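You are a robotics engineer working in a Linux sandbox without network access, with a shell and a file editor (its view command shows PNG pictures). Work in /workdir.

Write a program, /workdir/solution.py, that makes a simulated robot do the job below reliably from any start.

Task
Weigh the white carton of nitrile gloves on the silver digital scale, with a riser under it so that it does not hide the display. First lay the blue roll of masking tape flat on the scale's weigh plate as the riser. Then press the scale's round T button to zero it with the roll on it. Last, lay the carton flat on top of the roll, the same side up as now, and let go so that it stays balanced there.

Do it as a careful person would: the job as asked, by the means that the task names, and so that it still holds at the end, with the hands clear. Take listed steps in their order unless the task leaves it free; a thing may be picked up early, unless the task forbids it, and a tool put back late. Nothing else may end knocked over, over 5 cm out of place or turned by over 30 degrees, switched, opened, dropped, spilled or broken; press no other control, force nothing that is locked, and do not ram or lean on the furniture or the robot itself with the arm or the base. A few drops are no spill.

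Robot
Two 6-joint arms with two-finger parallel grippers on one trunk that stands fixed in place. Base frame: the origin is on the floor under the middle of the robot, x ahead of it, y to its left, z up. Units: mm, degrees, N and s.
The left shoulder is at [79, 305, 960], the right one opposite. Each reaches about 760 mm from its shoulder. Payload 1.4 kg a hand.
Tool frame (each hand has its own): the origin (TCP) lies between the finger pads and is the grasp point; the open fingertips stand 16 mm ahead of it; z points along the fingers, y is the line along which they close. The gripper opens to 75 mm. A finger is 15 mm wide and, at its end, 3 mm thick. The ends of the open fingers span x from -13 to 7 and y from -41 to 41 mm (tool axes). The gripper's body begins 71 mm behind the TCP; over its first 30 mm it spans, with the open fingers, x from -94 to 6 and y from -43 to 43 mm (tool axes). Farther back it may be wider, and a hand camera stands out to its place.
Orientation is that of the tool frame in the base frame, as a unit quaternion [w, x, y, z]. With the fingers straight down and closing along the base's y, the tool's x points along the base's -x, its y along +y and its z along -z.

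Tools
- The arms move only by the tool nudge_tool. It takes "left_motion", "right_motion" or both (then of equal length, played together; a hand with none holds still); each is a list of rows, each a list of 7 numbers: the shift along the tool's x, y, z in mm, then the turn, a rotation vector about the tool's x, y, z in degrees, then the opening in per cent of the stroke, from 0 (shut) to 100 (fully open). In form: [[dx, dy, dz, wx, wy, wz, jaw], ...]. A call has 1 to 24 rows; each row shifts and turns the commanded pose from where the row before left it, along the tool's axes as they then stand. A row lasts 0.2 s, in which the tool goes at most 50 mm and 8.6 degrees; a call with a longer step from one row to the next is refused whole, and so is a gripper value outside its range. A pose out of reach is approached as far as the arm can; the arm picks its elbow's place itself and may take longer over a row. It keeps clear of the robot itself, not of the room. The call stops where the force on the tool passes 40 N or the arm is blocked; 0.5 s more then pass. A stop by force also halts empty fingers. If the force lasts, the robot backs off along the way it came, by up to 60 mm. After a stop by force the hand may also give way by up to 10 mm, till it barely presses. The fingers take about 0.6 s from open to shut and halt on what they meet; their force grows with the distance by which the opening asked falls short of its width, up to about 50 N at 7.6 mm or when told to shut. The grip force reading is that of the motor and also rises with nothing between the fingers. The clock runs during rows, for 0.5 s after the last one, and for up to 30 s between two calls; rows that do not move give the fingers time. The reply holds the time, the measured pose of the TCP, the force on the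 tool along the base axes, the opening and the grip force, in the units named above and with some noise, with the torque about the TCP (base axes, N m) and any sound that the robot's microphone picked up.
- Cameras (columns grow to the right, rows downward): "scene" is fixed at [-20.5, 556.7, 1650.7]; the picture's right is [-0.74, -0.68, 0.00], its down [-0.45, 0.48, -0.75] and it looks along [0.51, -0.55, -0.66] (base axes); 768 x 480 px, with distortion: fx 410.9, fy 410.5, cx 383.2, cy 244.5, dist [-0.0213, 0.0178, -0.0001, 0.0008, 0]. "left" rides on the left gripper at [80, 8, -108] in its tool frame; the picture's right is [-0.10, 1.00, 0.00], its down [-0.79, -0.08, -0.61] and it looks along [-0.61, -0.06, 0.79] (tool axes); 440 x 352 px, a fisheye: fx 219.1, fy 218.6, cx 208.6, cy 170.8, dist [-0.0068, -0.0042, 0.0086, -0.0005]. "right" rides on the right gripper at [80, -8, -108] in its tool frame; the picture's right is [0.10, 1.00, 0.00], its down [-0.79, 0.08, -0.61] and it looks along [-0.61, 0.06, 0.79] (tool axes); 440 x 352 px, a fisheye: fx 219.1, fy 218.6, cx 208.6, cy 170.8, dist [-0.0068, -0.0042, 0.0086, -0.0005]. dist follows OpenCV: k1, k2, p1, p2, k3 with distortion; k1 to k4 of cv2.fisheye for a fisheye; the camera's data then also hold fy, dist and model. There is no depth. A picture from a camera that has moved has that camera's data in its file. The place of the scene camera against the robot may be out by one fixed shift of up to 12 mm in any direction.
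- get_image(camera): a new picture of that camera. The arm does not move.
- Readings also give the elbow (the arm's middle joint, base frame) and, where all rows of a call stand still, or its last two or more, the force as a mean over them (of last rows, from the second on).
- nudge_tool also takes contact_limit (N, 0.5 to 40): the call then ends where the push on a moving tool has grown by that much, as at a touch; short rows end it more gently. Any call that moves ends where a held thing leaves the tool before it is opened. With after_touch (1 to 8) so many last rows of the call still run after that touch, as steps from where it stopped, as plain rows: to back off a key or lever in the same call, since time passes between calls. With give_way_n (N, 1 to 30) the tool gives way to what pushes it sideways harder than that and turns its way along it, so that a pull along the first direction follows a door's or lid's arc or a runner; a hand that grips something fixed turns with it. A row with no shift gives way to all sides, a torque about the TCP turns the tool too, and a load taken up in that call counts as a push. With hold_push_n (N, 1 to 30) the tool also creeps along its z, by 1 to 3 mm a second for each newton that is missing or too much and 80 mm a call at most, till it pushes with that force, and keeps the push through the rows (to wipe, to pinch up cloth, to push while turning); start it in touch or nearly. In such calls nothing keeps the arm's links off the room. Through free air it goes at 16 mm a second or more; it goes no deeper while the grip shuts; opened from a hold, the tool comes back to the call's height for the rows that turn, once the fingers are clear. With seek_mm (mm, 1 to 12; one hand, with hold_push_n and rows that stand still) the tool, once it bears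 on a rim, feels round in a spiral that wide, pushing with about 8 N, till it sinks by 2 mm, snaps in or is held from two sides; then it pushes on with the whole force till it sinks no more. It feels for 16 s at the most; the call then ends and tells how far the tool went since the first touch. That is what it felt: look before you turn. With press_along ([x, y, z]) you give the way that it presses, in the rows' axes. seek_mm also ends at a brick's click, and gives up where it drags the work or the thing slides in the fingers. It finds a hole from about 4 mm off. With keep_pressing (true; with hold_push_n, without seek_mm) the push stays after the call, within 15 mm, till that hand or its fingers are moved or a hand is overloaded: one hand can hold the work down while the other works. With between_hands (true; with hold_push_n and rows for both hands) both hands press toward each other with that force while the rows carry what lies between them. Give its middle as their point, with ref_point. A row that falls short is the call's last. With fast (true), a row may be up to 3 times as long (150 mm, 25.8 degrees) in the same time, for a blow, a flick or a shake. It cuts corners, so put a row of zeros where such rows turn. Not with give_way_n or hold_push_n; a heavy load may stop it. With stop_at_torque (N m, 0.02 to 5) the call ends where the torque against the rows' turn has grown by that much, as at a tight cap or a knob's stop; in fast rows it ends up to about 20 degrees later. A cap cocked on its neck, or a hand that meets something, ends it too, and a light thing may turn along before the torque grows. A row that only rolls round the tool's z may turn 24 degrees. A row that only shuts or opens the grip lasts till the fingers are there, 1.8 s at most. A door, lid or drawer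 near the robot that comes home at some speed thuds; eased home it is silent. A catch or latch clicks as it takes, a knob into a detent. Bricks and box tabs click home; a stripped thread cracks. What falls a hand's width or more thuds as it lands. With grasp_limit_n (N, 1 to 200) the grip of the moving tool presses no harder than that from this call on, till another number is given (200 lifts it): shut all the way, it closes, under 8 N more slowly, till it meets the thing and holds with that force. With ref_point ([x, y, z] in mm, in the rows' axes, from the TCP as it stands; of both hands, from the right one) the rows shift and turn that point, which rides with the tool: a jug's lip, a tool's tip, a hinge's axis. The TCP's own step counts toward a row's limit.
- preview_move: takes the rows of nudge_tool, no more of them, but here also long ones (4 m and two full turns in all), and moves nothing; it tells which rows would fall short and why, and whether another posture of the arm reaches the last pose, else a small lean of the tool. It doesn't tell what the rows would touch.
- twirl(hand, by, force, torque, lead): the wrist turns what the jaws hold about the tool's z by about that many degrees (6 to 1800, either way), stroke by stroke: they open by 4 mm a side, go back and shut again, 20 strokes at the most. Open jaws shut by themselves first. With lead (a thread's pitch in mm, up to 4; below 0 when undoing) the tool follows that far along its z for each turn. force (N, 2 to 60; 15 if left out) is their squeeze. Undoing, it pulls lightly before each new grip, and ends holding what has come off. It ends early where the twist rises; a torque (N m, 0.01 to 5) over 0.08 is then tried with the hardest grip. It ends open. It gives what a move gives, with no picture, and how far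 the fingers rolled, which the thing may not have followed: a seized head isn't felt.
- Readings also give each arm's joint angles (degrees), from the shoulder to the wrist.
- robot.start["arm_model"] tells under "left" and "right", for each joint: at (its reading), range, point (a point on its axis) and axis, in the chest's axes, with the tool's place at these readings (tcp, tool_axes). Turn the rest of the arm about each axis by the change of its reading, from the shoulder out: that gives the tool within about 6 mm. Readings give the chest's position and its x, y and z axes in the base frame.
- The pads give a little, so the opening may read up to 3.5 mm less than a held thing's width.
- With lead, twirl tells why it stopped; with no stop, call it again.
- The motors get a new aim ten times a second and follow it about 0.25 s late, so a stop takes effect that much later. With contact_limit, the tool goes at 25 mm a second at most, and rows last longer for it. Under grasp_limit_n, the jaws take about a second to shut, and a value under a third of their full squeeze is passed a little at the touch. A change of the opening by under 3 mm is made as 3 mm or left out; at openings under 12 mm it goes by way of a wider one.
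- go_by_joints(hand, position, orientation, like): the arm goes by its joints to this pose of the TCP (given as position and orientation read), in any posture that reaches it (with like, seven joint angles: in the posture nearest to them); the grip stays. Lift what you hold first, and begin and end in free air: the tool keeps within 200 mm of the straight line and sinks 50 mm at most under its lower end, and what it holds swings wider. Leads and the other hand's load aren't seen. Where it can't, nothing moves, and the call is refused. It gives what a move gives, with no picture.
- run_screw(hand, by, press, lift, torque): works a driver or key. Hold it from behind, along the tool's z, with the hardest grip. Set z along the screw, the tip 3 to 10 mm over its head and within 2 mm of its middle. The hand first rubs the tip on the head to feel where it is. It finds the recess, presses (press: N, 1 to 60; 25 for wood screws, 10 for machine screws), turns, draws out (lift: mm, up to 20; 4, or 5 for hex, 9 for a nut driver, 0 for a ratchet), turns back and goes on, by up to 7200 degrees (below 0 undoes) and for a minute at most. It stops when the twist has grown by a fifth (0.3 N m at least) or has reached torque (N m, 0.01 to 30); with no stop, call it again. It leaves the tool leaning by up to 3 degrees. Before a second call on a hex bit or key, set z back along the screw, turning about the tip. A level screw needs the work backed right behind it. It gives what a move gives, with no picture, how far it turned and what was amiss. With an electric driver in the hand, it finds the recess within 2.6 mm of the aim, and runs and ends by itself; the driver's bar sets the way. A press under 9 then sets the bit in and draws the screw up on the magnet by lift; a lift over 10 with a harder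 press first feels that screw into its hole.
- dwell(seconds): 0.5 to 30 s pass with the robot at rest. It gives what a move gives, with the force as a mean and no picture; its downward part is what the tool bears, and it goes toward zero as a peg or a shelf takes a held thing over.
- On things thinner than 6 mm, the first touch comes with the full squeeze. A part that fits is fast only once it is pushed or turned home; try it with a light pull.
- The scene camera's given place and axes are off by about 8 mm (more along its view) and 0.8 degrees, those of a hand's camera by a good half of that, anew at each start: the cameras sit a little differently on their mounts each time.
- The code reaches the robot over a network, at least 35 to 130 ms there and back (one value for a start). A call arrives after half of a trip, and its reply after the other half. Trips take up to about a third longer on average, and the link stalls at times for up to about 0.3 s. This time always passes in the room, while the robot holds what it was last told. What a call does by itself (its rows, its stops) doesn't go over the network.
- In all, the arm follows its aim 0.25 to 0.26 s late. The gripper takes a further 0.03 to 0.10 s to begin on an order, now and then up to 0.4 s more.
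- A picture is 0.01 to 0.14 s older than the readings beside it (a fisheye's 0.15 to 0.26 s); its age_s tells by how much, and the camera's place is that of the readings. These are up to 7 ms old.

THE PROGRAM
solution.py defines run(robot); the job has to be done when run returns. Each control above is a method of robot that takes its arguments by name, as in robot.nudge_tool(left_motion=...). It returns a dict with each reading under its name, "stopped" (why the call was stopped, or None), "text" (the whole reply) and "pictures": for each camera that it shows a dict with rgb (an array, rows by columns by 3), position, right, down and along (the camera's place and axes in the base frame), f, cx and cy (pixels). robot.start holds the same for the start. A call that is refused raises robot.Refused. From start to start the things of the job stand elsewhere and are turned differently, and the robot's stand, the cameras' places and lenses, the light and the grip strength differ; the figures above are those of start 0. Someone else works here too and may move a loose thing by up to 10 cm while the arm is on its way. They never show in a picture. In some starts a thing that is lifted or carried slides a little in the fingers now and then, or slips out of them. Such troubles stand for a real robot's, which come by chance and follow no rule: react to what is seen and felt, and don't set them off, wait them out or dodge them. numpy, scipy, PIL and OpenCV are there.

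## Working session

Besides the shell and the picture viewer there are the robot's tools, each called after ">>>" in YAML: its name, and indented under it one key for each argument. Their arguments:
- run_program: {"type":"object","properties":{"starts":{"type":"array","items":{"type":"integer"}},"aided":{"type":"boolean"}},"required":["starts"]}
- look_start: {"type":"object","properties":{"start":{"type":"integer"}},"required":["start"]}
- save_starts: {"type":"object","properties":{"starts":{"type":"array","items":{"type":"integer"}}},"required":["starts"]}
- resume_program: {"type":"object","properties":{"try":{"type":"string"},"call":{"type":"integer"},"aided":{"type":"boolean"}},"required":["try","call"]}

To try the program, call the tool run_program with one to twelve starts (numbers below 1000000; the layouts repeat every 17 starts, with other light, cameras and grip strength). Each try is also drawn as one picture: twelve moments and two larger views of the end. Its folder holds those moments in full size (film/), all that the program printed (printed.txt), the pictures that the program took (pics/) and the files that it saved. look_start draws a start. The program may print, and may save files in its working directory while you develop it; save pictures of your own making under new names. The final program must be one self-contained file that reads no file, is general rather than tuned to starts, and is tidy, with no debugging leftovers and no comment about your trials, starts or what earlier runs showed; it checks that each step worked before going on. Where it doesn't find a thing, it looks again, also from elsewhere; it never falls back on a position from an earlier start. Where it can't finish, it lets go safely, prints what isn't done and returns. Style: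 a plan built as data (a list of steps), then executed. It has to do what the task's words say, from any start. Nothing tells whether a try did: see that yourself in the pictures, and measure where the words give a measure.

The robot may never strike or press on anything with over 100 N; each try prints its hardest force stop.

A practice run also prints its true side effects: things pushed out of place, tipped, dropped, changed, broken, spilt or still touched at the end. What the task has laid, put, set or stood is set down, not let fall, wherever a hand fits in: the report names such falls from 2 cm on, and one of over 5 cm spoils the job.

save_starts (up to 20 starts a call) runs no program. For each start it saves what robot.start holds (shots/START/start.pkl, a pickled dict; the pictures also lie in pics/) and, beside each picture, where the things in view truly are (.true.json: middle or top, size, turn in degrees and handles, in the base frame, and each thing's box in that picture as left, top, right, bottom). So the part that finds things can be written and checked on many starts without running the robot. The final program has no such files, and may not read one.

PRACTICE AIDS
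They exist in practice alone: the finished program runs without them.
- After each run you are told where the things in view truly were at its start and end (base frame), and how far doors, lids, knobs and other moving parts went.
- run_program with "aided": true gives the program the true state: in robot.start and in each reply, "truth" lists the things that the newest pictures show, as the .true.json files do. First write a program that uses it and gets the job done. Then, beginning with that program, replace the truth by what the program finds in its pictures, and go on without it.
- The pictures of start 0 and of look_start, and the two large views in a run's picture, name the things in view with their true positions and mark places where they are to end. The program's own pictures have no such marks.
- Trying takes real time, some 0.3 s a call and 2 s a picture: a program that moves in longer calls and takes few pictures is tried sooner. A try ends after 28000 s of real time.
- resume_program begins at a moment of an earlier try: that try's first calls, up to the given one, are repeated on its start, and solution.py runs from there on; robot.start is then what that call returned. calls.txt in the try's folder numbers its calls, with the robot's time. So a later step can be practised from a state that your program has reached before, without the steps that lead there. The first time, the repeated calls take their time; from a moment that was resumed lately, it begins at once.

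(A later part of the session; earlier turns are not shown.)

View /workdir/pics/z.png

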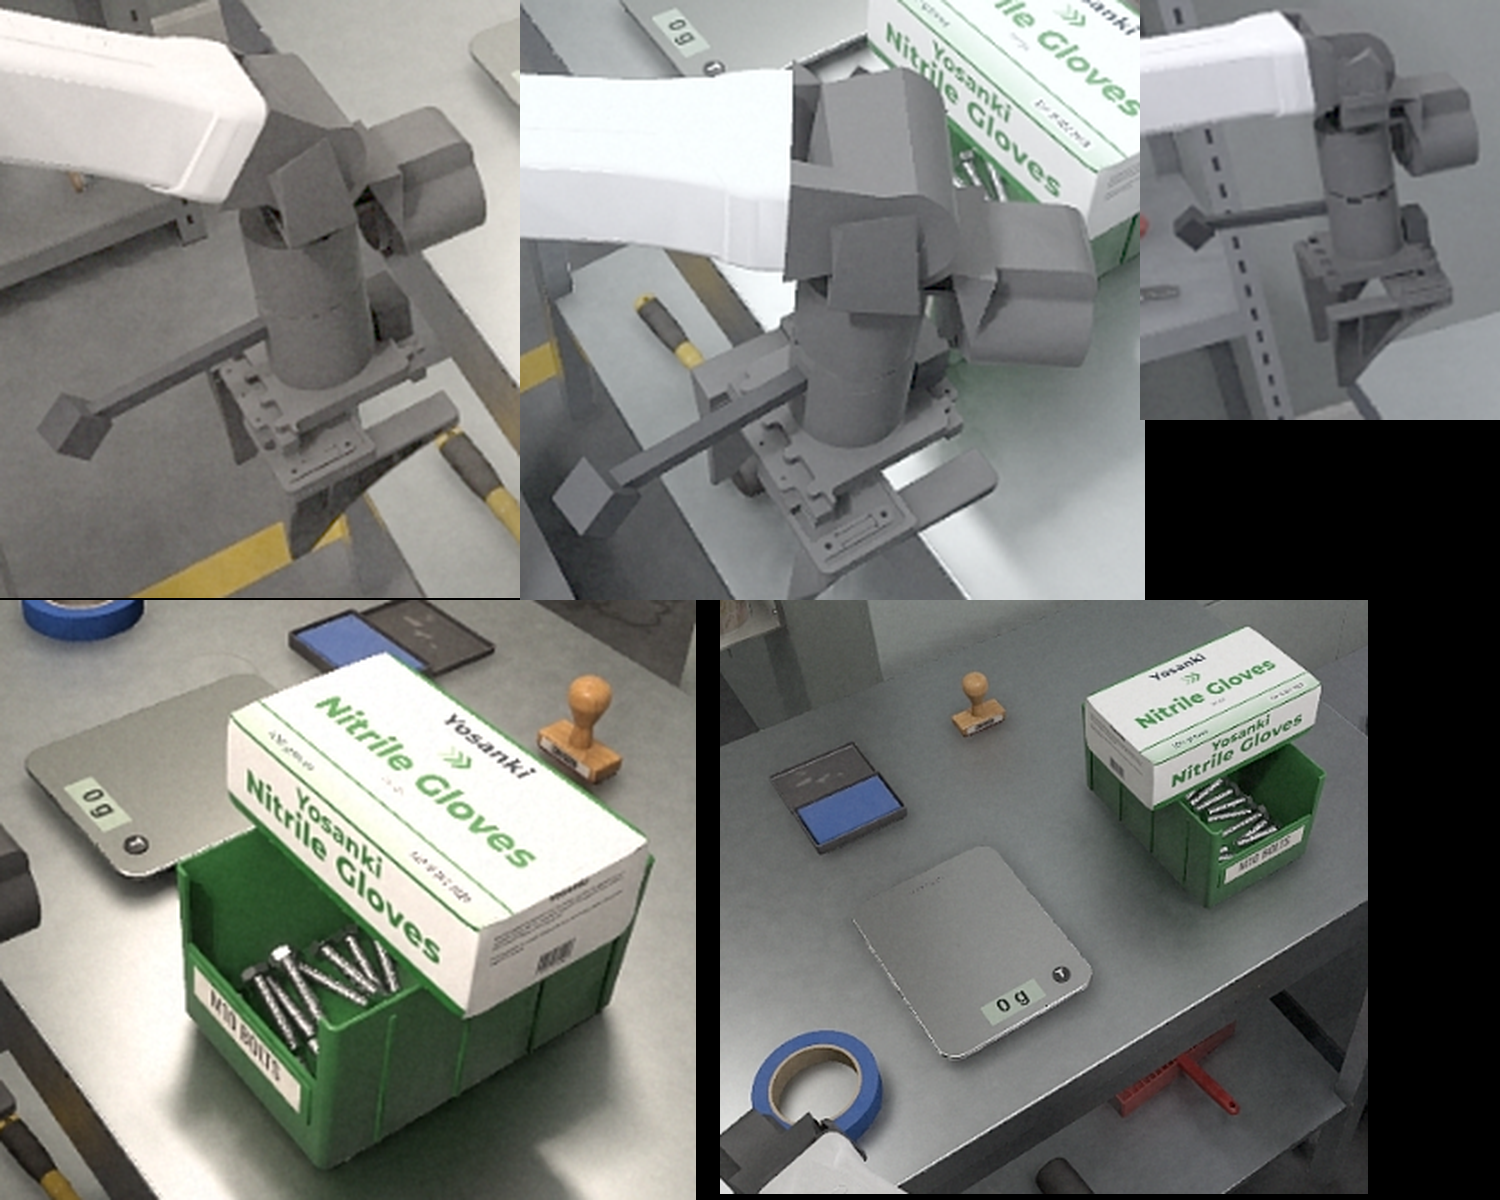

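```bash
mkdir -p /workdir/dev; cd /workdir; cat > dev/kin.py <<'EOF'
import numpy as np, pickle, json
from scipy.spatial.transform import Rotation as Rot
IDX=[0,1,3,4,5,6]
class Kin:
    def __init__(s,start,hand):
        m=start['arm_model'][hand]
        c=np.array(start['chest position']);A=np.array(start['chest axes']).T
        s.q0=np.array(m['at'])[IDX]; s.rng=np.array(m['range'])[IDX]
        s.p=np.array(m['point'])[IDX]@A.T+c; s.a=np.array(m['axis'])[IDX]@A.T
        s.a/=np.linalg.norm(s.a,axis=1)[:,None]
        s.t0=A@np.array(m['tcp'])+c; s.R0=Rot.from_matrix(A@np.array(m['tool_axes']).T).as_matrix()
    def fk(s,q,full=False):
        R=np.eye(3);t=np.zeros(3);P=[];A=[]
        for i in range(6):
            P.append(R@s.p[i]+t);A.append(R@s.a[i])
            th=np.radians(q[i]-s.q0[i]);k=s.a[i]
            K=np.array([[0,-k[2],k[1]],[k[2],0,-k[0]],[-k[1],k[0],0]])
            Ri=np.eye(3)+np.sin(th)*K+(1-np.cos(th))*K@K
            t=t+R@(s.p[i]-Ri@s.p[i]);R=R@Ri
        if full: return R@s.t0+t,R@s.R0,np.array(P),np.array(A)
        return R@s.t0+t,R@s.R0
    def ik(s,p,R,q=None,it=60,margin=0):
        q=s.q0.copy() if q is None else np.array(q,float)
        for _ in range(it):
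            t,Rc,P,A=s.fk(q,True)
            e=np.r_[p-t,200*Rot.from_matrix(R@Rc.T).as_rotvec()]
            if np.linalg.norm(e)<0.2:break
            J=np.r_[np.cross(A,t-P).T,200*A.T]
            dq=np.degrees(np.linalg.solve(J.T@J+100*np.eye(6),J.T@e))
            dq*=min(1,20/np.abs(dq).max())
            q=np.clip(q+dq,s.rng[:,0]+margin,s.rng[:,1]-margin)
        return q,np.linalg.norm(e)
def load(s): return pickle.load(open(f'/workdir/shots/{s}/start.pkl','rb'))
def truth(s):
    t=json.load(open(f'/workdir/shots/{s}/pics/000_scene.true.json'))['things']
    return {x['name']:x for x in t}
def down_pose(az,tilt):
    # fingers tilted from straight down toward azimuth az; closing axis level
    R0=np.diag([-1.,1,-1])
    return Rot.from_euler('z',az,degrees=True).as_matrix()@Rot.from_euler('y',-tilt,degrees=True).as_matrix()@R0
EOF
cat > dev/reach.py <<'EOF'
from kin import *
k=Kin(load(0),'left')
print(np.linalg.norm(k.p[2]-k.p[1]),np.linalg.norm(k.p[3]-k.p[2]))
for q in ([0,60,20,0,90,0],[0,90,2,0,90,0],[0,80,10,0,90,0],[0,70,2,0,90,0]):
    t,R,P,A=k.fk(q,True);print(q,t.round(),R[:,2].round(2),P[2].round(),P[3].round(),np.linalg.norm(P[3]-P[1]))
# max radial reach of ring centre for grips with level closing axis
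base=np.array([60,300,0])
for tilt in (-60,-50,-40,-30,-20,0,20,30,35,40,45):
    out=[]
    for az in range(-120,121,20):
        R=down_pose(az if tilt>=0 else az+180,tilt)
        best=0
        for side in (1,-1):
            lo,hi=400,850;ok=False
            for r in range(800,399,-10):
                p=base+[r,0,955]+side*47*R[:,1]
                if np.linalg.norm(p-[79,300,960])>760: continue
                q,e=k.ik(p,R,[0,50,50,30,90,0],it=25,margin=2)
                if e<1: best=max(best,r);break
        out.append(best)
    print(tilt,out,flush=True)
EOF
cd dev; time python3 reach.py
```

```text
264.04033782738577 252.19480565626256
[0, 60, 20, 0, 90, 0] [ 784.  300. 1192.] [0.98 0.   0.17] [ 309.  300. 1092.] [ 540.  300. 1194.] 515.4675940073356
[0, 90, 2, 0, 90, 0] [830. 300. 959.] [ 1.    0.   -0.03] [344. 300. 960.] [ 591.  300. 1011.] 513.5256525431973
[0, 80, 10, 0, 90, 0] [ 825.  300. 1022.] [1. 0. 0.] [ 340.  300. 1006.] [ 585.  300. 1066.] 515.9590703644906
[0, 70, 2, 0, 90, 0] [ 785.  300. 1216.] [0.95 0.   0.31] [ 328.  300. 1050.] [ 543.  300. 1183.] 513.5256525431975
-60 [0, 0, 520, 560, 0, 0, 0, 0, 0, 560, 520, 0, 0]
-50 [0, 0, 530, 620, 0, 0, 0, 0, 0, 620, 530, 0, 0]
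-40 [0, 0, 530, 630, 0, 0, 0, 0, 0, 630, 530, 0, 0]
-30 [0, 410, 530, 610, 0, 0, 0, 0, 0, 610, 530, 410, 0]
-20 [0, 440, 520, 580, 0, 0, 0, 0, 0, 580, 520, 440, 0]
0 [420, 500, 480, 460, 440, 420, 400, 420, 440, 460, 480, 500, 420]
20 [0, 450, 500, 530, 540, 530, 510, 530, 540, 530, 500, 450, 0]
30 [0, 410, 510, 560, 570, 570, 560, 570, 570, 560, 510, 410, 0]
35 [0, 0, 520, 570, 590, 600, 580, 600, 590, 570, 520, 0, 0]
40 [0, 0, 520, 580, 610, 620, 610, 620, 610, 580, 520, 0, 0]
45 [0, 0, 520, 600, 630, 640, 630, 640, 630, 600, 520, 0, 0]
real	0m40.359s
user	0m40.414s
sys	0m0.064s
```

```bash
cd /workdir
cat > dev/lib0.py <<'EOF'
import numpy as np, pickle, math
from scipy.spatial.transform import Rotation as Rot
def quat2R(q): return Rot.from_quat([q[1],q[2],q[3],q[0]]).as_matrix()
def Rz(a): return Rot.from_euler('z',a,degrees=True).as_matrix()
def Ry(a): return Rot.from_euler('y',a,degrees=True).as_matrix()
def pose(az,tilt,roll=0): return Rz(az)@Ry(-tilt)@np.diag([-1.,1,-1])@Rz(roll)
LOG=[]
class Arm:
    def __init__(s,robot,hand):
        s.robot=robot;s.hand=hand;s.r=robot.start
        s.p,s.R=s.read();s.jaw=100
    def read(s): return np.array(s.r[s.hand+'_position']),quat2R(s.r[s.hand+'_orientation'])
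    def rows(s,p,R,jaw,step=40,turn=7,n=1):
        p=np.array(p,float)
        w=Rot.from_matrix(s.R.T@R).as_rotvec()
        n=max(n,math.ceil(np.linalg.norm(p-s.p)/step),math.ceil(np.degrees(np.linalg.norm(w))/turn))
        out=[];Rc=s.R;d=(p-s.p)/n;dR=Rot.from_rotvec(w/n).as_matrix()
        for i in range(n):
            out.append([*(Rc.T@d),*np.degrees(w/n),jaw]);Rc=Rc@dR
        return [[float(v) for v in r] for r in out]
    def move(s,p=None,R=None,jaw=None,step=40,turn=7,n=1,still=0,**kw):
        p=s.p if p is None else np.array(p,float);R=s.R if R is None else R
        s.jaw=s.jaw if jaw is None else jaw
        rows=s.rows(p,R,s.jaw,step,turn,n)+[[0,0,0,0,0,0,s.jaw]]*still
        for i in range(0,len(rows),24):
            s.r=s.robot.nudge_tool(**{s.hand+'_motion':rows[i:i+24]},**kw)
            if s.r['stopped']: break
        s.p,s.R=p,R
        mp,mR=s.read()
        print(s.hand,'cmd',p.round(1),'err',(mp-p).round(1),np.degrees(Rot.from_matrix(mR@R.T).as_rotvec()).round(1),'F',s.r[s.hand+'_contact_force'],'w',s.r[s.hand+'_gripper_width'],s.r[s.hand+'_finger_force'],'q',s.r[s.hand+'_joint angles'],s.r['stopped'],'t',s.r['t'])
        return s.r
def snap(robot,cam,tag=''):
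    r=robot.get_image(camera=cam);r['tag']=tag;r['cam']=cam;LOG.append(r);return r
def save():
    pickle.dump(LOG,open('log.pkl','wb'))
EOF
cat > dev/e1.py <<'EOF'
def run(robot):
    L=Arm(robot,'left');R=Arm(robot,'right')
    r=L.move([270,377,1100]);print(r['text']);print(r.keys(),r['pictures'].keys())
    L.move(n=3);L.move(n=3)
    R.move([270,-377,1100])
    r=snap(robot,'scene');print(r['text']);print(r.keys())
    L.move([420,250,1130],pose(-10,25));snap(robot,'left')
    L.move(n=3);snap(robot,'left')
    L.move([480,130,1080],pose(-20,25));snap(robot,'left')
    L.move(jaw=0,n=5);snap(robot,'left')
    L.move(jaw=50,n=5);snap(robot,'left')
    R.move([400,-300,1150],pose(0,60,0));snap(robot,'right')
    print(robot.preview_move(right_motion=R.rows([420,-170,1100],pose(0,90,90),100))['text'])
    R.move([420,-170,1100],pose(0,90,90));snap(robot,'right');snap(robot,'scene')
    R.move([420,-170,1100],pose(0,90,0))
    R.move([420,-270,1100],pose(0,90,-90));snap(robot,'right');snap(robot,'scene')
    save()
EOF
cat dev/lib0.py dev/e1.py > solution.py
```

```text
(no output)
```

>>> run_program:
  starts: [0]
  aided: true

```text
start 0: the program ran to its end; ended at 27 s after 25 calls; force stops 0; side effects: none; picture: runs/002_start0/film.png
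truly, at the start (base frame, mm): masking tape middle [620.0, 244.0, 952.0], turned 101.0 degrees; digital scale pan top [588.0, 70.0, 958.0], turned -90.0 degrees; digital scale tare button middle [484.0, 15.0, 959.0], slid to -0.0 (shut 0.0, open 2.0); box of nitrile gloves middle [590.0, -220.0, 1098.0], turned -90.0 degrees; bolt middle [516.0, -253.0, 958.0], turned 82.0 degrees; bolt middle [529.0, -253.0, 953.0], turned 95.0 degrees; bolt middle [537.0, -249.0, 961.0], turned 78.0 degrees; parts bin middle [590.0, -220.0, 1002.0], turned -90.0 degrees; raw timing cover middle [228.0, -734.0, 735.0], turned -93.0 degrees; digital scale middle [570.0, 70.0, 949.0], turned -90.0 degrees
truly, at the end (base frame, mm): masking tape middle [620.0, 244.0, 952.0], turned 101.0 degrees; digital scale pan top [588.0, 70.0, 958.0], turned -90.0 degrees; digital scale tare button middle [484.0, 15.0, 959.0], slid to -0.0 (shut 0.0, open 2.0); box of nitrile gloves middle [590.0, -220.0, 1098.0], turned -90.0 degrees; digital scale middle [570.0, 70.0, 949.0], turned -90.0 degrees; bolt middle [516.0, -253.0, 958.0], turned 82.0 degrees; bolt middle [529.0, -253.0, 953.0], turned 95.0 degrees; bolt middle [537.0, -249.0, 961.0], turned 78.0 degrees; parts bin middle [590.0, -220.0, 1002.0], turned -90.0 degrees; ink pad middle [850.0, 100.0, 948.0], turned -90.0 degrees; marker pen middle [850.0, 350.0, 949.0], turned -90.0 degrees
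truly, parts that move: digital scale tare button slides from 0 (shut) to 2 (open) mm: -0 at the start, -0 to -0 on the way, -0 at the end
 't', 'left_position', 'left_orientation', 'left_contact_force', 'left_wrist_torque', 'left_gripper_width', 'left_finger_force', 'left_joint angles', 'left_elbow', 'left hand out of reach, approached as far as the arm can', 'right_position', 'right_orientation', 'right_contact_force', 'right_wrist_torque', 'right_gripper_width', 'right_finger_force', 'right_joint angles', 'right_elbow', "left joints allow a turn about the tool's z of", 'chest position', 'chest axes', 'truth', 'pictures']) dict_keys([])
left cmd [ 270.  377. 1100.] err [  5.2   0.8 -71.5] [-0.1  0.3  0.1] F [-0.5, -0.5, -1.8] w 75.0 0.0 q [-16.4, 1.6, 0.0, 92.2, 87.5, 90.3, -16.8] None t 2.8
left cmd [ 270.  377. 1100.] err [  5.3   0.8 -71.5] [-0.1  0.3  0.1] F [0.4, 0.0, -1.1] w 75.0 0.1 q [-16.4, 1.6, 0.0, 92.2, 87.5, 90.3, -16.8] None t 4.0
right cmd [ 270. -377. 1100.] err [  7.3  -0.8 -67.5] [ 0.1  0.1 -0.2] F [-0.5, 1.6, -3.3] w 75.0 0.0 q [-16.3, 1.4, 0.0, 91.3, 87.6, 90.4, -16.1] None t 5.5
taken
dict_keys(['stopped', 'text', 'taken', 'truth', 'pictures', 'tag', 'cam'])
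left cmd [ 420.  250. 1130.] err [  0.2   2.9 -69. ] [-0.   0.3 -0.5] F [-5.1, 1.4, -5.0] w 75.0 0.1 q [7.1, 9.4, 0.0, 76.5, 69.5, 88.5, -3.0] None t 7.2
left cmd [ 420.  250. 1130.] err [  0.2   2.7 -68.9] [-0.1  0.3 -0.5] F [-3.8, 1.6, -3.9] w 75.0 0.0 q [7.1, 9.4, 0.0, 76.5, 69.5, 88.5, -3.0] None t 8.5
left cmd [ 480.  130. 1080.] err [  2.    3.3 -68. ] [ 0.   0.3 -0.1] F [-9.9, 4.8, -5.0] w 75.0 0.0 q [21.6, 28.9, 0.0, 61.7, 64.7, 90.6, 1.5] None t 10.0
left cmd [ 480.  130. 1080.] err [  4.9   2.9 -68.3] [-0.2 -0.2  0.1] F [-0.1, -0.2, 0.1] w 0.0 38.7 q [21.5, 29.1, 0.0, 61.7, 64.1, 90.6, 1.5] None t 12.2
left cmd [ 480.  130. 1080.] err [  4.9   2.7 -68.3] [-0.2 -0.2  0. ] F [1.0, 0.7, 1.0] w 38.1 0.0 q [21.6, 29.0, 0.0, 61.7, 64.0, 90.6, 1.5] None t 14.1
right cmd [ 400. -300. 1150.] err [  6.4  -0.5 -64.8] [-0.2  0.4  0. ] F [-0.1, -1.7, 0.1] w 75.0 0.0 q [-0.1, -24.0, 0.0, 117.8, 26.5, 90.0, -0.1] None t 16.6
every row is in reach
right cmd [ 420. -170. 1100.] err [  6.7   0.  -62.2] [-0.1 -0.3 -0. ] F [-0.3, -1.3, 3.9] w 75.0 0.2 q [23.3, -10.7, 0.0, 161.1, -60.7, 113.2, 89.8] None t 20.1
right cmd [ 420. -170. 1100.] err [  3.7  -1.6 -67.8] [0.3 0.3 0.3] F [-0.9, -1.3, -3.0] w 75.0 0.0 q [32.8, -15.5, 0.0, 152.2, -46.3, 122.5, 0.6] None t 23.5
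right cmd [ 420. -270. 1100.] err [  6.    0.4 -62. ] [ 0.6 -0.5 -0.1] F [0.2, -0.1, 3.6] w 75.0 0.0 q [20.5, -12.3, 0.0, 161.9, -60.0, 110.6, -89.5] None t 26.8
```

```bash
cd /workdir; ls -R runs/002_start0 | head -60; head -50 runs/002_start0/printed.txt | cut -c1-600; cat runs/002_start0/calls.txt | cut -c1-200 | head -30
```

```text
runs/002_start0:
calls.txt
film
film.png
log.pkl
pics
printed.txt
solution.py

runs/002_start0/film:
00_0s.png
01_6s.png
02_6s.png
03_6s.png
04_12s.png
05_20s.png
06_20s.png
07_20s.png
08_27s.png
09_27s.png
10_27s.png
11_27s.png

runs/002_start0/pics:
000_left.json
000_left.png
000_right.json
000_right.png
000_scene.json
000_scene.png
006_scene.json
006_scene.png
008_left.json
008_left.png
010_left.json
010_left.png
012_left.json
012_left.png
015_left.json
015_left.png
017_left.json
017_left.png
019_right.json
019_right.png
023_right.json
023_right.png
024_scene.json
024_scene.png
028_right.json
028_right.png
029_scene.json
029_scene.png
left cmd [ 270.  377. 1100.] err [  5.2   0.8 -71.5] [-0.1  0.3  0.1] F [-0.8, -0.1, -0.8] w 75.0 0.0 q [-16.4, 1.6, 0.0, 92.2, 87.5, 90.3, -16.8] None t 1.6
t: 1.6
left_position: [275.2, 377.8, 1028.5]
left_orientation: [-0.011, 0.003, 1.0, 0.0]
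left_contact_force: [-0.8, -0.1, -0.8]
left_wrist_torque: [-0.01, -0.02, 0.04]
left_gripper_width: 75.0
left_finger_force: 0.0
left_joint angles: [-16.4, 1.6, 0.0, 92.2, 87.5, 90.3, -16.8]
left_elbow: [86.1, 308.1, 1223.9]
left hand out of reach, approached as far as the arm can: row 5 (row 5: joint 4 at its end (1 is at the shoulder); short by 34.0 mm and 0.0 degrees)
right_position: [291.7, -377.2, 884.2]
right_orientation: [-0.002, 0.0, 1.0, -0.004]
right_contact_force: [-0.4, -0.1, 0.0]
right_wrist_torque: [0.01, 0.02, 0.0]
right_gripper_width: 75.0
right_finger_force: 0.0
right_joint angles: [-15.4, 7.4, 0.0, 119.1, 53.6, 90.4, -15.4]
right_elbow: [111.9, -314.0, 1222.0]
left joints allow a turn about the tool's z of: [60.0, -110.0]
chest position: [0.1, 0.0, 960.1]
chest axes: [[1.0, 0.0, 0.0], [0.0, 1.0, 0.0], [0.0, 0.0, 1.0]]
dict_keys(['stopped', 'text', 't', 'left_position', 'left_orientation', 'left_contact_force', 'left_wrist_torque', 'left_gripper_width', 'left_finger_force', 'left_joint angles', 'left_elbow', 'left hand out of reach, approached as far as the arm can', 'right_position', 'right_orientation', 'right_contact_force', 'right_wrist_torque', 'right_gripper_width', 'right_finger_force', 'right_joint angles', 'right_elbow', "left joints allow a turn about the tool's z of", 'chest position', 'chest axes', 'truth', 'pictures']) dict_keys([])
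left cmd [ 270.  377. 1100.] err [  5.2   0.8 -71.5] [-0.1  0.3  0.1] F [-0.5, -0.5, -1.8] w 75.0 0.0 q [-16.4, 1.6, 0.0, 92.2, 87.5, 90.3, -16.8] None t 2.8
left cmd [ 270.  377. 1100.] err [  5.3   0.8 -71.5] [-0.1  0.3  0.1] F [0.4, 0.0, -1.1] w 75.0 0.1 q [-16.4, 1.6, 0.0, 92.2, 87.5, 90.3, -16.8] None t 4.0
right cmd [ 270. -377. 1100.] err [  7.3  -0.8 -67.5] [ 0.1  0.1 -0.2] F [-0.5, 1.6, -3.3] w 75.0 0.0 q [-16.3, 1.4, 0.0, 91.3, 87.6, 90.4, -16.1] None t 5.5
taken
dict_keys(['stopped', 'text', 'taken', 'truth', 'pictures', 'tag', 'cam'])
left cmd [ 420.  250. 1130.] err [  0.2   2.9 -69. ] [-0.   0.3 -0.5] F [-5.1, 1.4, -5.0] w 75.0 0.1 q [7.1, 9.4, 0.0, 76.5, 69.5, 88.5, -3.0] None t 7.2
left cmd [ 420.  250. 1130.] err [  0.2   2.7 -68.9] [-0.1  0.3 -0.5] F [-3.8, 1.6, -3.9] w 75.0 0.0 q [7.1, 9.4, 0.0, 76.5, 69.5, 88.5, -3.0] None t 8.5
left cmd [ 480.  130. 1080.] err [  2.    3.3 -68. ] [ 0.   0.3 -0.1] F [-9.9, 4.8, -5.0] w 75.0 0.0 q [21.6, 28.9, 0.0, 61.7, 64.7, 90.6, 1.5] None t 10.0
left cmd [ 480.  130. 1080.] err [  4.9   2.9 -68.3] [-0.2 -0.2  0.1] F [-0.1, -0.2, 0.1] w 0.0 38.7 q [21.5, 29.1, 0.0, 61.7, 64.1, 90.6, 1.5] None t 12.2
left cmd [ 480.  130. 1080.] err [  4.9   2.7 -68.3] [-0.2 -0.2  0. ] F [1.0, 0.7, 1.0] w 38.1 0.0 q [21.6, 29.0, 0.0, 61.7, 64.0, 90.6, 1.5] None t 14.1
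right cmd [ 400. -300. 1150.] err [  6.4  -0.5 -64.8] [-0.2  0.4  0. ] F [-0.1, -1.7, 0.1] w 75.0 0.0 q [-0.1, -24.0, 0.0, 117.8, 26.5, 90.0, -0.1] None t 16.6
every row is in reach
right cmd [ 420. -170. 1100.] err [  6.7   0.  -62.2] [-0.1 -0.3 -0. ] F [-0.3, -1.3, 3.9] w 75.0 0.2 q [23.3, -10.7, 0.0, 161.1, -60.7, 113.2, 89.8] None t 20.1
right cmd [ 420. -170. 1100.] err [  3.7  -1.6 -67.8] [0.3 0.3 0.3] F [-0.9, -1.3, -3.0] w 75.0 0.0 q [32.8, -15.5, 0.0, 152.2, -46.3, 122.5, 0.6] None t 23.5
right cmd [ 420. -270. 1100.] err [  6.    0.4 -62. ] [ 0.6 -0.5 -0.1] F [0.2, -0.1, 3.6] w 75.0 0.0 q [20.5, -12.3, 0.0, 161.9, -60.0, 110.6, -89.5] None t 26.8
1 1.6 s nudge_tool
2 2.8 s nudge_tool
3 4.0 s nudge_tool
4 5.5 s nudge_tool
5 5.6 s get_image
6 7.2 s nudge_tool
7 7.3 s get_image
8 8.5 s nudge_tool
9 8.6 s get_image
10 10.0 s nudge_tool
11 10.0 s get_image
12 12.2 s nudge_tool
13 12.3 s get_image
14 14.1 s nudge_tool
15 14.2 s get_image
16 16.6 s nudge_tool
17 16.6 s get_image
18 16.7 s preview_move
19 20.1 s nudge_tool
20 20.2 s get_image
21 20.3 s get_image
22 23.5 s nudge_tool
23 26.8 s nudge_tool
24 26.8 s get_image
25 26.9 s get_image
```

View /workdir/runs/002_start0/film.png

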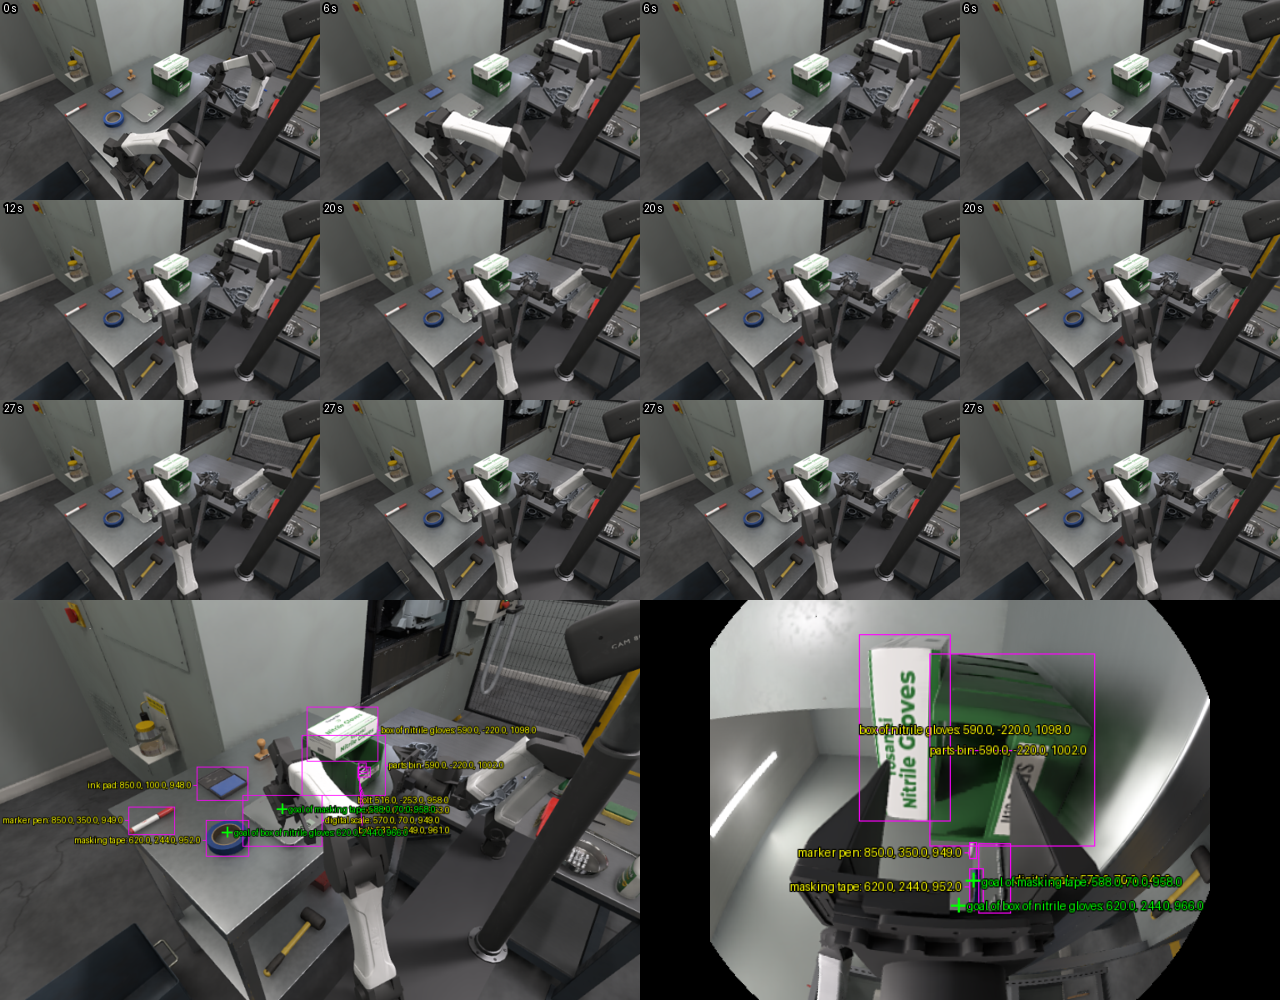

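```bash
cd /workdir; cat > dev/mont.py <<'EOF'
import sys
from PIL import Image, ImageDraw
import numpy as np, os
def mont(files,out,cols=3,k=1.0,g=1.0):
    ims=[]
    for f in files:
        im=Image.open(f).convert('RGB') if isinstance(f,str) else Image.fromarray(f)
        if g!=1: im=Image.fromarray((255*(np.asarray(im)/255.)**g).astype('uint8'))
        im=im.resize((int(im.width*k),int(im.height*k)),Image.LANCZOS)
        if isinstance(f,str): ImageDraw.Draw(im).text((2,2),os.path.basename(f),fill='yellow')
        ims.append(im)
    w=max(i.width for i in ims);h=max(i.height for i in ims)
    W=Image.new('RGB',(w*cols,h*((len(ims)+cols-1)//cols)))
    for i,im in enumerate(ims): W.paste(im,((i%cols)*w,(i//cols)*h))
    W.save(out)
if __name__=='__main__':
    mont(sys.argv[4:],'/workdir/pics/z.png',int(sys.argv[1]),float(sys.argv[2]),float(sys.argv[3]))
EOF
cd runs/002_start0/pics; python3 ../../../dev/mont.py 3 1.2 0.8 008_left.png 012_left.png 015_left.png 017_left.png 019_right.png 023_right.png
```

```text
(no output)
```

View /workdir/pics/z.png

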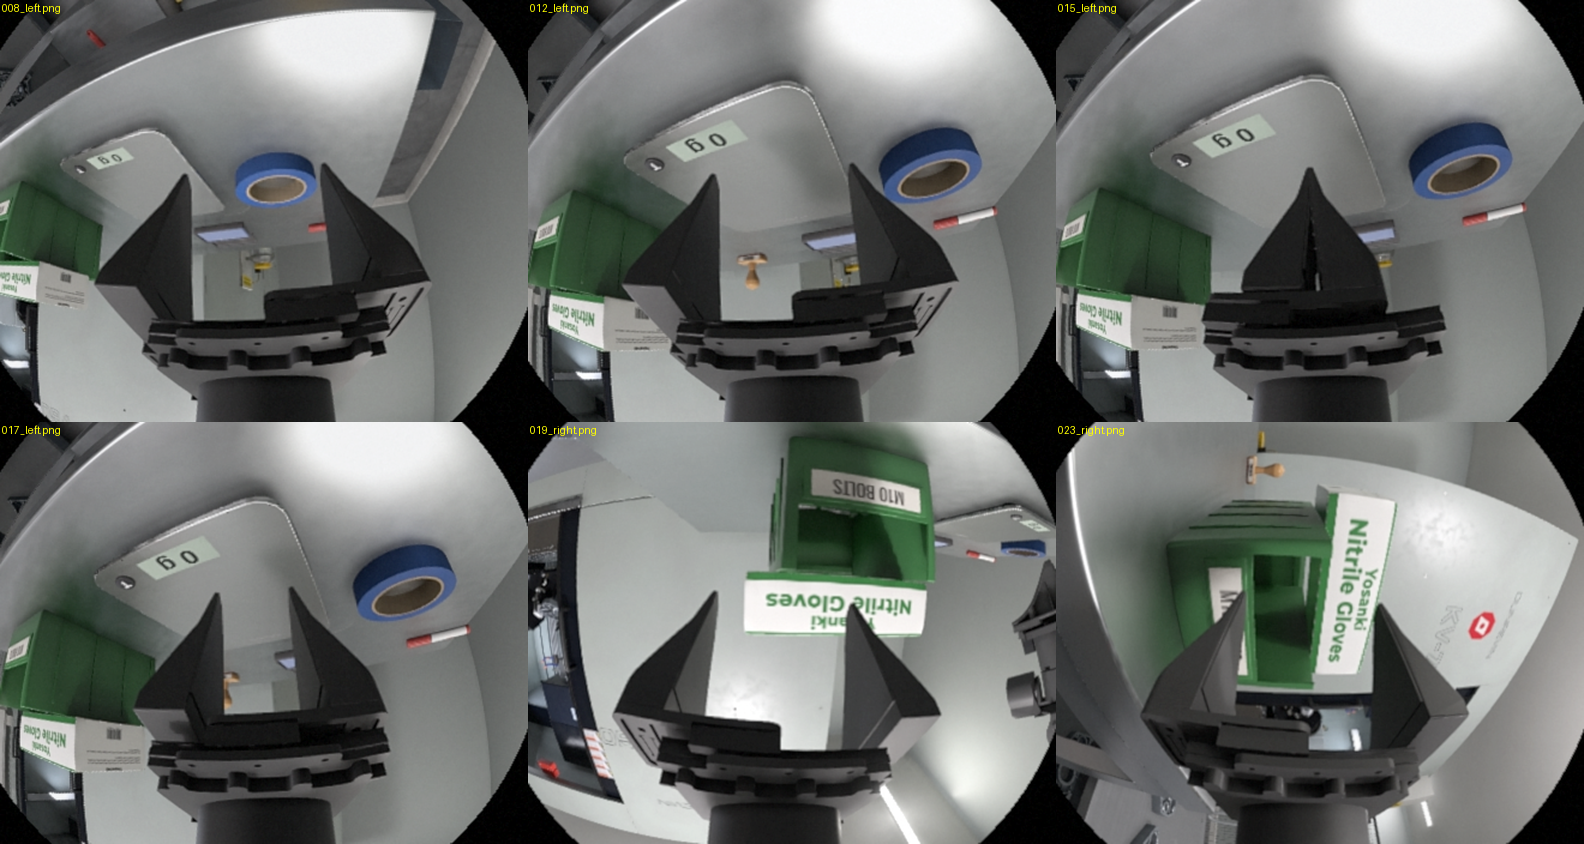

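```bash
cd /workdir
cat > dev/cam.py <<'EOF'
import numpy as np, cv2
from scipy.spatial.transform import Rotation as Rot
class Cam:
    def __init__(s,p):
        s.rgb=p.get('rgb');s.t=np.array(p['position'],float)
        s.R=Rot.from_matrix(np.array([p['right'],p['down'],p['along']]).T).as_matrix()
        s.K=np.array([[p['f'],0,p['cx']],[0,p.get('fy',p['f']),p['cy']],[0,0,1]]);s.D=np.array(p['dist'],float);s.fish=p['model']=='fisheye'
    def proj(s,P):
        c=(np.asarray(P,float)-s.t)@s.R
        x,y,z=c[...,0],c[...,1],c[...,2]
        if s.fish:
            r=np.hypot(x,y)+1e-9;th=np.arctan2(r,z);t2=th*th;k=s.D
            m=th*(1+t2*(k[0]+t2*(k[1]+t2*(k[2]+t2*k[3]))))/r;u,v=x*m,y*m
        else:
            x=x/z;y=y/z;r2=x*x+y*y;k=s.D;m=1+r2*(k[0]+r2*(k[1]+r2*k[4]))
            u=x*m+2*k[2]*x*y+k[3]*(r2+2*x*x);v=y*m+k[2]*(r2+2*y*y)+2*k[3]*x*y
        return np.stack([s.K[0,0]*u+s.K[0,2],s.K[1,1]*v+s.K[1,2]],-1)
    def ray(s,uv):
        uv=np.asarray(uv,float).reshape(-1,1,2)
        n=(cv2.fisheye.undistortPoints(uv,s.K,s.D) if s.fish else cv2.undistortPoints(uv,s.K,s.D)).reshape(-1,2)
        d=np.c_[n,np.ones(len(n))]@s.R.T
        return d/np.linalg.norm(d,axis=1)[:,None]
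def boxpts(c,size,yaw=0,n=30):
    R=Rot.from_euler('z',yaw,degrees=True).as_matrix();h=np.array(size)/2;out=[]
    for ax in range(3):
        o=[a for a in range(3) if a!=ax]
        for a in(-1,1):
            for b in(-1,1):
                P=np.zeros((n,3));P[:,ax]=np.linspace(-1,1,n);P[:,o[0]]=a;P[:,o[1]]=b;out.append((P*h)@R.T+c)
    return out
def circ(c,r,n=60):
    a=np.linspace(0,2*np.pi,n);return np.c_[r*np.cos(a),r*np.sin(a),0*a]+c
def draw(cam,lines,k=2,col=(255,0,255),im=None):
    if im is None: im=cv2.resize(cam.rgb,None,fx=k,fy=k,interpolation=cv2.INTER_CUBIC)
    for L in lines:
        uv=(cam.proj(L)+.5)*k-.5
        cv2.polylines(im,[np.round(np.clip(uv,-5000,5000)*8).astype(np.int32)],False,col,1,cv2.LINE_AA,3)
    return im
def truelines(T):
    L=[]
    for t in T:
        if t['name']=='masking tape':
            for dz in(-12.5,12.5): L.append(circ(np.array(t['centre'])+[0,0,dz],56))
        if t['name'] in('digital scale','box of nitrile gloves'): L+=boxpts(t['centre'],t['size'],t['yaw'])
        if t['name']=='digital scale tare button': L.append(circ(t['handles'][0],8))
    return L
EOF
cd dev; python3 -c "
from cam import *;from kin import *;from mont import mont
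L=pickle.load(open('../runs/002_start0/log.pkl','rb'))
T=list(truth(0).values())
ims=[]
for i in (1,3,6,7):
    r=L[i];c=Cam(r['pictures'][r['cam']]);ims.append(draw(c,truelines(T),k=1.8))
mont(ims,'../pics/z.png',2)
print([t['name'] for t in L[3]['truth']])
"
```

```text
['masking tape', 'digital scale pan', 'digital scale tare button', 'box of nitrile gloves', 'digital scale', 'bolt', 'bolt', 'bolt', 'parts bin', 'ink pad', 'marker pen']
```

View /workdir/pics/z.png

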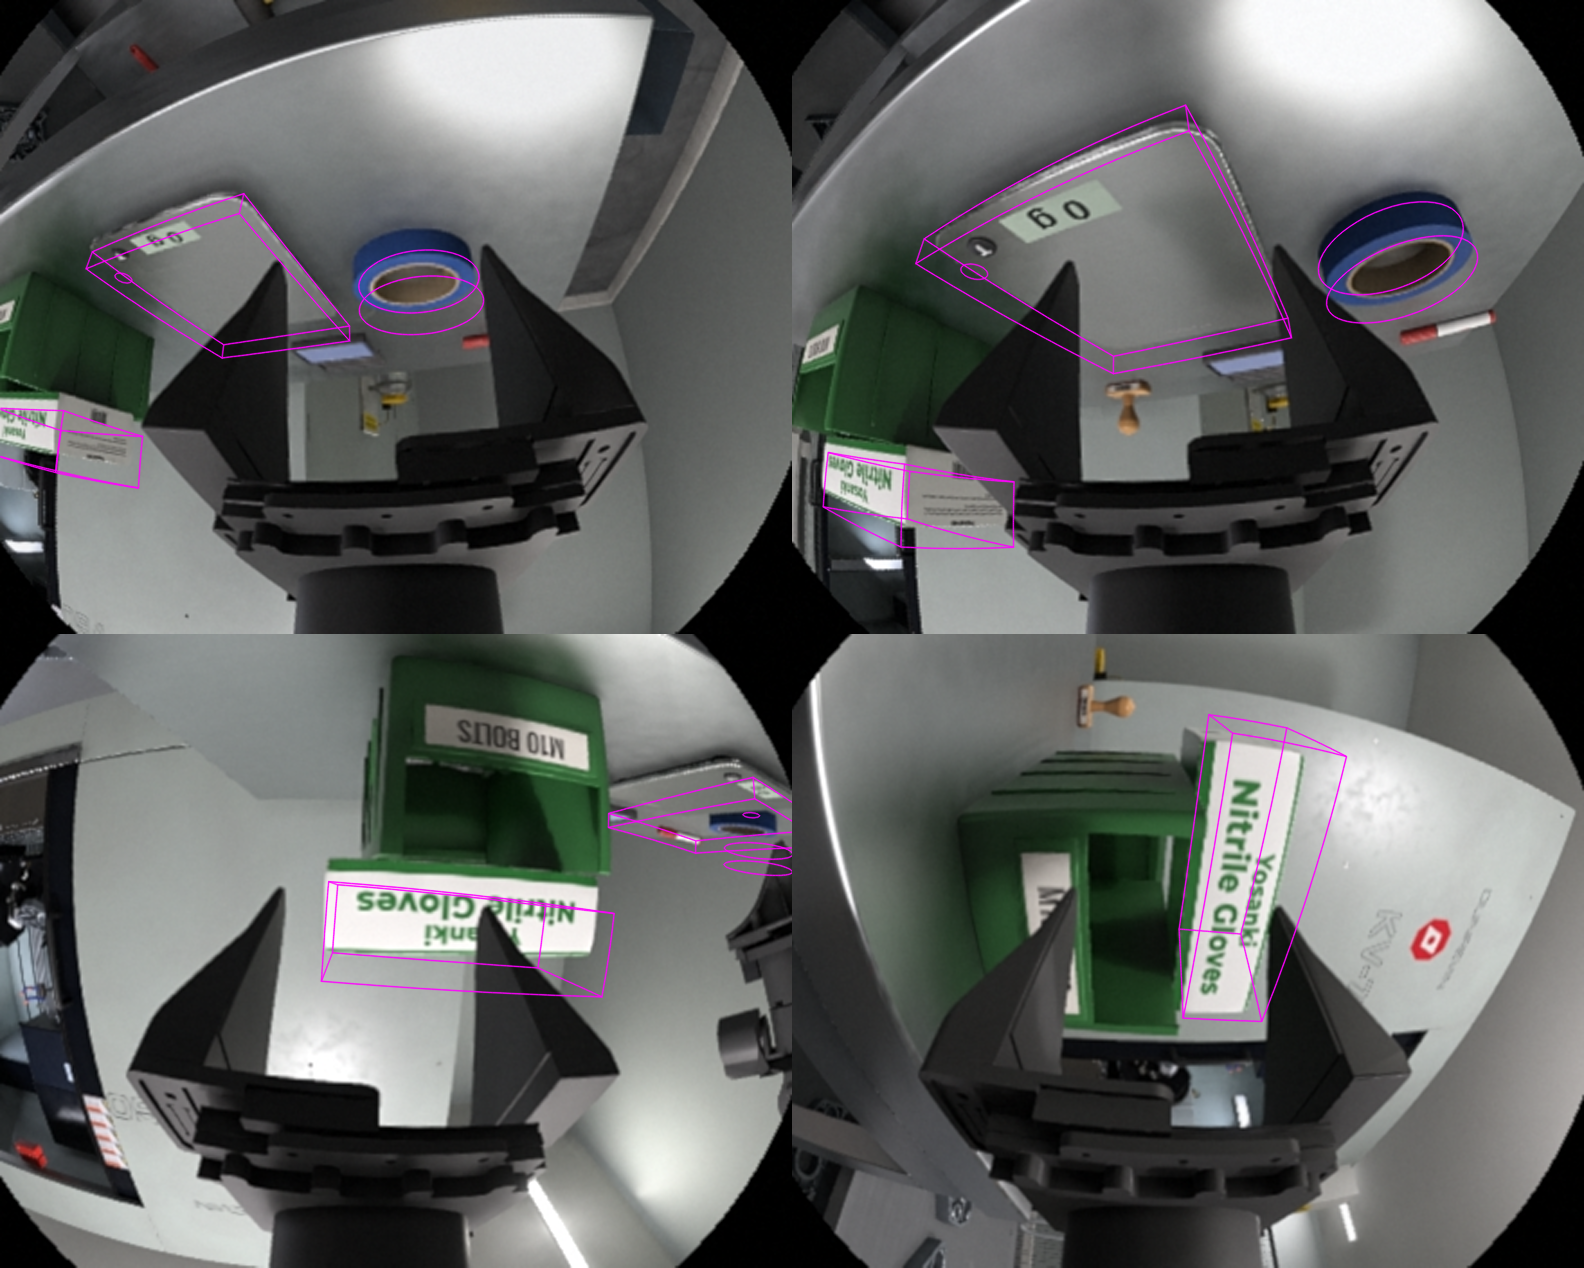

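```bash
cd /workdir; cat > dev/p1_geom.py <<'EOF'
import math
from dataclasses import dataclass, replace

import cv2
import numpy as np
from scipy import ndimage
from scipy.optimize import least_squares
from scipy.spatial.transform import Rotation

UP = np.array([0.0, 0.0, 1.0])


# ---------------------------------------------------------------- geometry

def vec(*values):
    return np.array(values, float)


def unit(v):
    return v / np.linalg.norm(v, axis=-1, keepdims=True)


def rot(rotvec):
    """Rotation matrix of a rotation vector in degrees."""
    return cv2.Rodrigues(np.radians(np.asarray(rotvec, float)))[0]


def rotvec(matrix):
    return np.degrees(Rotation.from_matrix(matrix).as_rotvec())


def rot_z(angle):
    return rot([0, 0, angle])


def heading(v):
    return math.degrees(math.atan2(v[1], v[0]))


def wrap(angle, period=360):
    return (angle + period / 2) % period - period / 2


def angle_about(axis, a, b):
    """Turn about the axis that takes direction a towards direction b."""
    a, b = a - axis * (a @ axis), b - axis * (b @ axis)
    return math.degrees(math.atan2(axis @ np.cross(a, b), a @ b))


def turn_between(a, b):
    """Smallest rotation that takes unit vector a to unit vector b."""
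    axis = np.cross(a, b)
    sine = np.linalg.norm(axis)
    return rot(axis / max(sine, 1e-9) * math.degrees(math.atan2(sine, a @ b)))


def flat_distance(a, b):
    return math.hypot(a[0] - b[0], a[1] - b[1])


@dataclass
class Pose:
    p: np.ndarray
    R: np.ndarray

    def __matmul__(self, other):
        return Pose(self.p + self.R @ other.p, self.R @ other.R)

    def __call__(self, points):
        return np.asarray(points, float) @ self.R.T + self.p

    def inv(self):
        return Pose(-self.R.T @ self.p, self.R.T)

    def shifted(self, shift):
        return Pose(self.p + shift, self.R)

    def turned(self, turn, pivot):
        return Pose(pivot + turn @ (self.p - pivot), turn @ self.R)

    @property
    def yaw(self):
        return heading(self.R[:, 0])


def level(position, yaw=0.0):
    return Pose(np.array(position, float), rot_z(yaw))


def attitude(azimuth, tilt, roll=0.0):
    """Tool axes with the fingers tilted from straight down towards the azimuth."""
    return rot_z(azimuth) @ rot([0, -tilt, 0]) @ np.diag([-1.0, 1.0, -1.0]) @ rot_z(roll)


class Kinematics:
    """One arm: a turning base, three joints that pitch in one plane, wrist yaw and wrist roll."""

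    JOINTS = [0, 1, 3, 4, 5, 6]

    def __init__(self, start, hand):
        model = start["arm_model"][hand]
        chest = Pose(vec(*start["chest position"]), np.array(start["chest axes"], float).T)
        self.rest = vec(*model["at"])[self.JOINTS]
        self.range = np.array(model["range"], float)[self.JOINTS]
        self.points = chest(model["point"])[self.JOINTS]
        self.axes = unit(np.array(model["axis"], float)[self.JOINTS] @ chest.R.T)
        self.tool = chest @ Pose(vec(*model["tcp"]), rot(rotvec(np.array(model["tool_axes"], float).T)))
        self.base = self.points[0]
        wrist = self.points[5] + self.axes[5] * ((self.points[4] - self.points[5]) @ self.axes[5])
        self.wrist = self.tool.inv()(wrist)
        self.ahead = np.cross(self.axes[1], UP)
        # In the arm's plane a point is the complex number reach + i * height.
        chain = [complex((p - self.base) @ self.ahead, p[2]) for p in (*self.points[1:4], wrist)]
        self.shoulder, self.links = chain[0], np.diff(chain)

    def forward(self, joints):
        pose = level([0, 0, 0])
        for point, axis, angle in zip(self.points, self.axes, joints - self.rest):
            turn = rot(axis * angle)
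            pose = pose @ Pose(point - turn @ point, turn)
        return pose @ self.tool

    def inverse(self, pose):
        """Joint angles, and the slack: degrees to the nearest joint limit or mm to full stretch."""
        wrist = pose(self.wrist)
        ahead = unit((wrist - self.base) * [1, 1, 0])
        last = complex(pose.R[:, 2] @ ahead, pose.R[2, 2])
        upper, fore, short = np.abs(self.links)
        span = complex((wrist - self.base) @ ahead, wrist[2]) - short * last / max(abs(last), 1e-9) - self.shoulder
        lift = math.acos(np.clip((upper ** 2 + abs(span) ** 2 - fore ** 2) / (2 * upper * abs(span)), -1, 1))
        first = upper * np.exp(1j * (np.angle(span) + lift))
        pitch = -np.angle(np.array([first, span - first, last]) / self.links, deg=True)
        change = [angle_about(self.axes[0], self.ahead, ahead), *wrap(np.diff(pitch, prepend=0))]
        left = (rot(self.axes[0] * change[0]) @ rot(self.axes[1] * pitch[2])).T @ pose.R @ self.tool.R.T
        change.append(angle_about(self.axes[4], self.axes[5], left @ self.axes[5]))
        left = rot(self.axes[4] * change[4]).T @ left
        change.append(angle_about(self.axes[5], self.axes[4], left @ self.axes[4]))
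        joints = self.rest + change
        joints[5] = wrap(joints[5])
        slack = min((joints - self.range[:, 0]).min(), (self.range[:, 1] - joints).min(), upper + fore - abs(span))
        return joints, slack

    def slack(self, *poses):
        return min(self.inverse(pose)[1] for pose in poses)
EOF
cd dev; cat > t1.py <<'EOF'
from p1_geom import *
from kin import load
import time,re,pickle
for s in (0,4):
  for h in ('left','right'):
    k=Kinematics(load(s),h);rs=np.random.RandomState(0);E=[]
    t=time.time()
    for i in range(300):
        q=np.array([rs.uniform(-60,60),rs.uniform(-10,80),rs.uniform(20,150),rs.uniform(-80,80),rs.uniform(10,170),rs.uniform(-110,110)])
        P=k.forward(q)
        if P.p[0]<200: continue
        q2,sl=k.inverse(P);E.append(np.abs(q2-q).max())
    print(h,np.percentile(E,[50,80,90,99]).round(2),(time.time()-t)/300,k.wrist.round(1),np.abs(k.links))
k=Kinematics(load(0),'right')
print(k.inverse(Pose(vec(426.7,-170,1037.8),attitude(0,90,90))),'[23.3, -10.7, 161.1, -60.7, 113.2, 89.8]')
k=Kinematics(load(0),'left')
print(k.inverse(Pose(vec(482,133.3,1012),attitude(-20,25))),'[21.6, 28.9, 61.7, 64.7, 90.6, 1.5]')
from PIL import Image
ims=[Image.open(f'../runs/002_start0/pics/{n}_left.png').convert('RGB').crop((60,120,380,352)) for n in('012','015','017')]+[Image.open(f'../runs/002_start0/pics/023_right.png').convert('RGB').crop((60,120,380,352))]
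from mont import mont
mont([np.asarray(i) for i in ims],'../pics/z.png',2,2.5,0.45)
EOF
python3 t1.py
```

```text
left [0.02 0.02 0.03 0.08] 0.00028863509496053057 [ -43.9   -0.  -166.3] [264.04033756 252.19480543  74.02626335]
right [0.1  0.11 0.12 0.25] 0.0002728756268819173 [-4.400e+01  1.000e-01 -1.663e+02] [263.99116882 252.31079678  74.05010582]
left [0.04 0.05 0.06 0.13] 0.00031351725260416667 [-4.400e+01 -1.000e-01 -1.663e+02] [264.04336651 252.18592193  74.05839764]
right [0.06 0.07 0.08 0.21] 0.0004408001899719238 [-4.400e+01 -1.000e-01 -1.663e+02] [263.97003594 252.15122413  74.02723832]
(array([ 23.23573351, -11.28980725, 160.94180731, -59.71995929,
       113.24114607,  89.96842665]), np.float64(14.05819268889718)) [23.3, -10.7, 161.1, -60.7, 113.2, 89.8]
(array([21.67539423, 28.52132139, 62.3310232 , 64.17450358, 90.70479559,
        1.52329474]), np.float64(23.82549642280273)) [21.6, 28.9, 61.7, 64.7, 90.6, 1.5]
```

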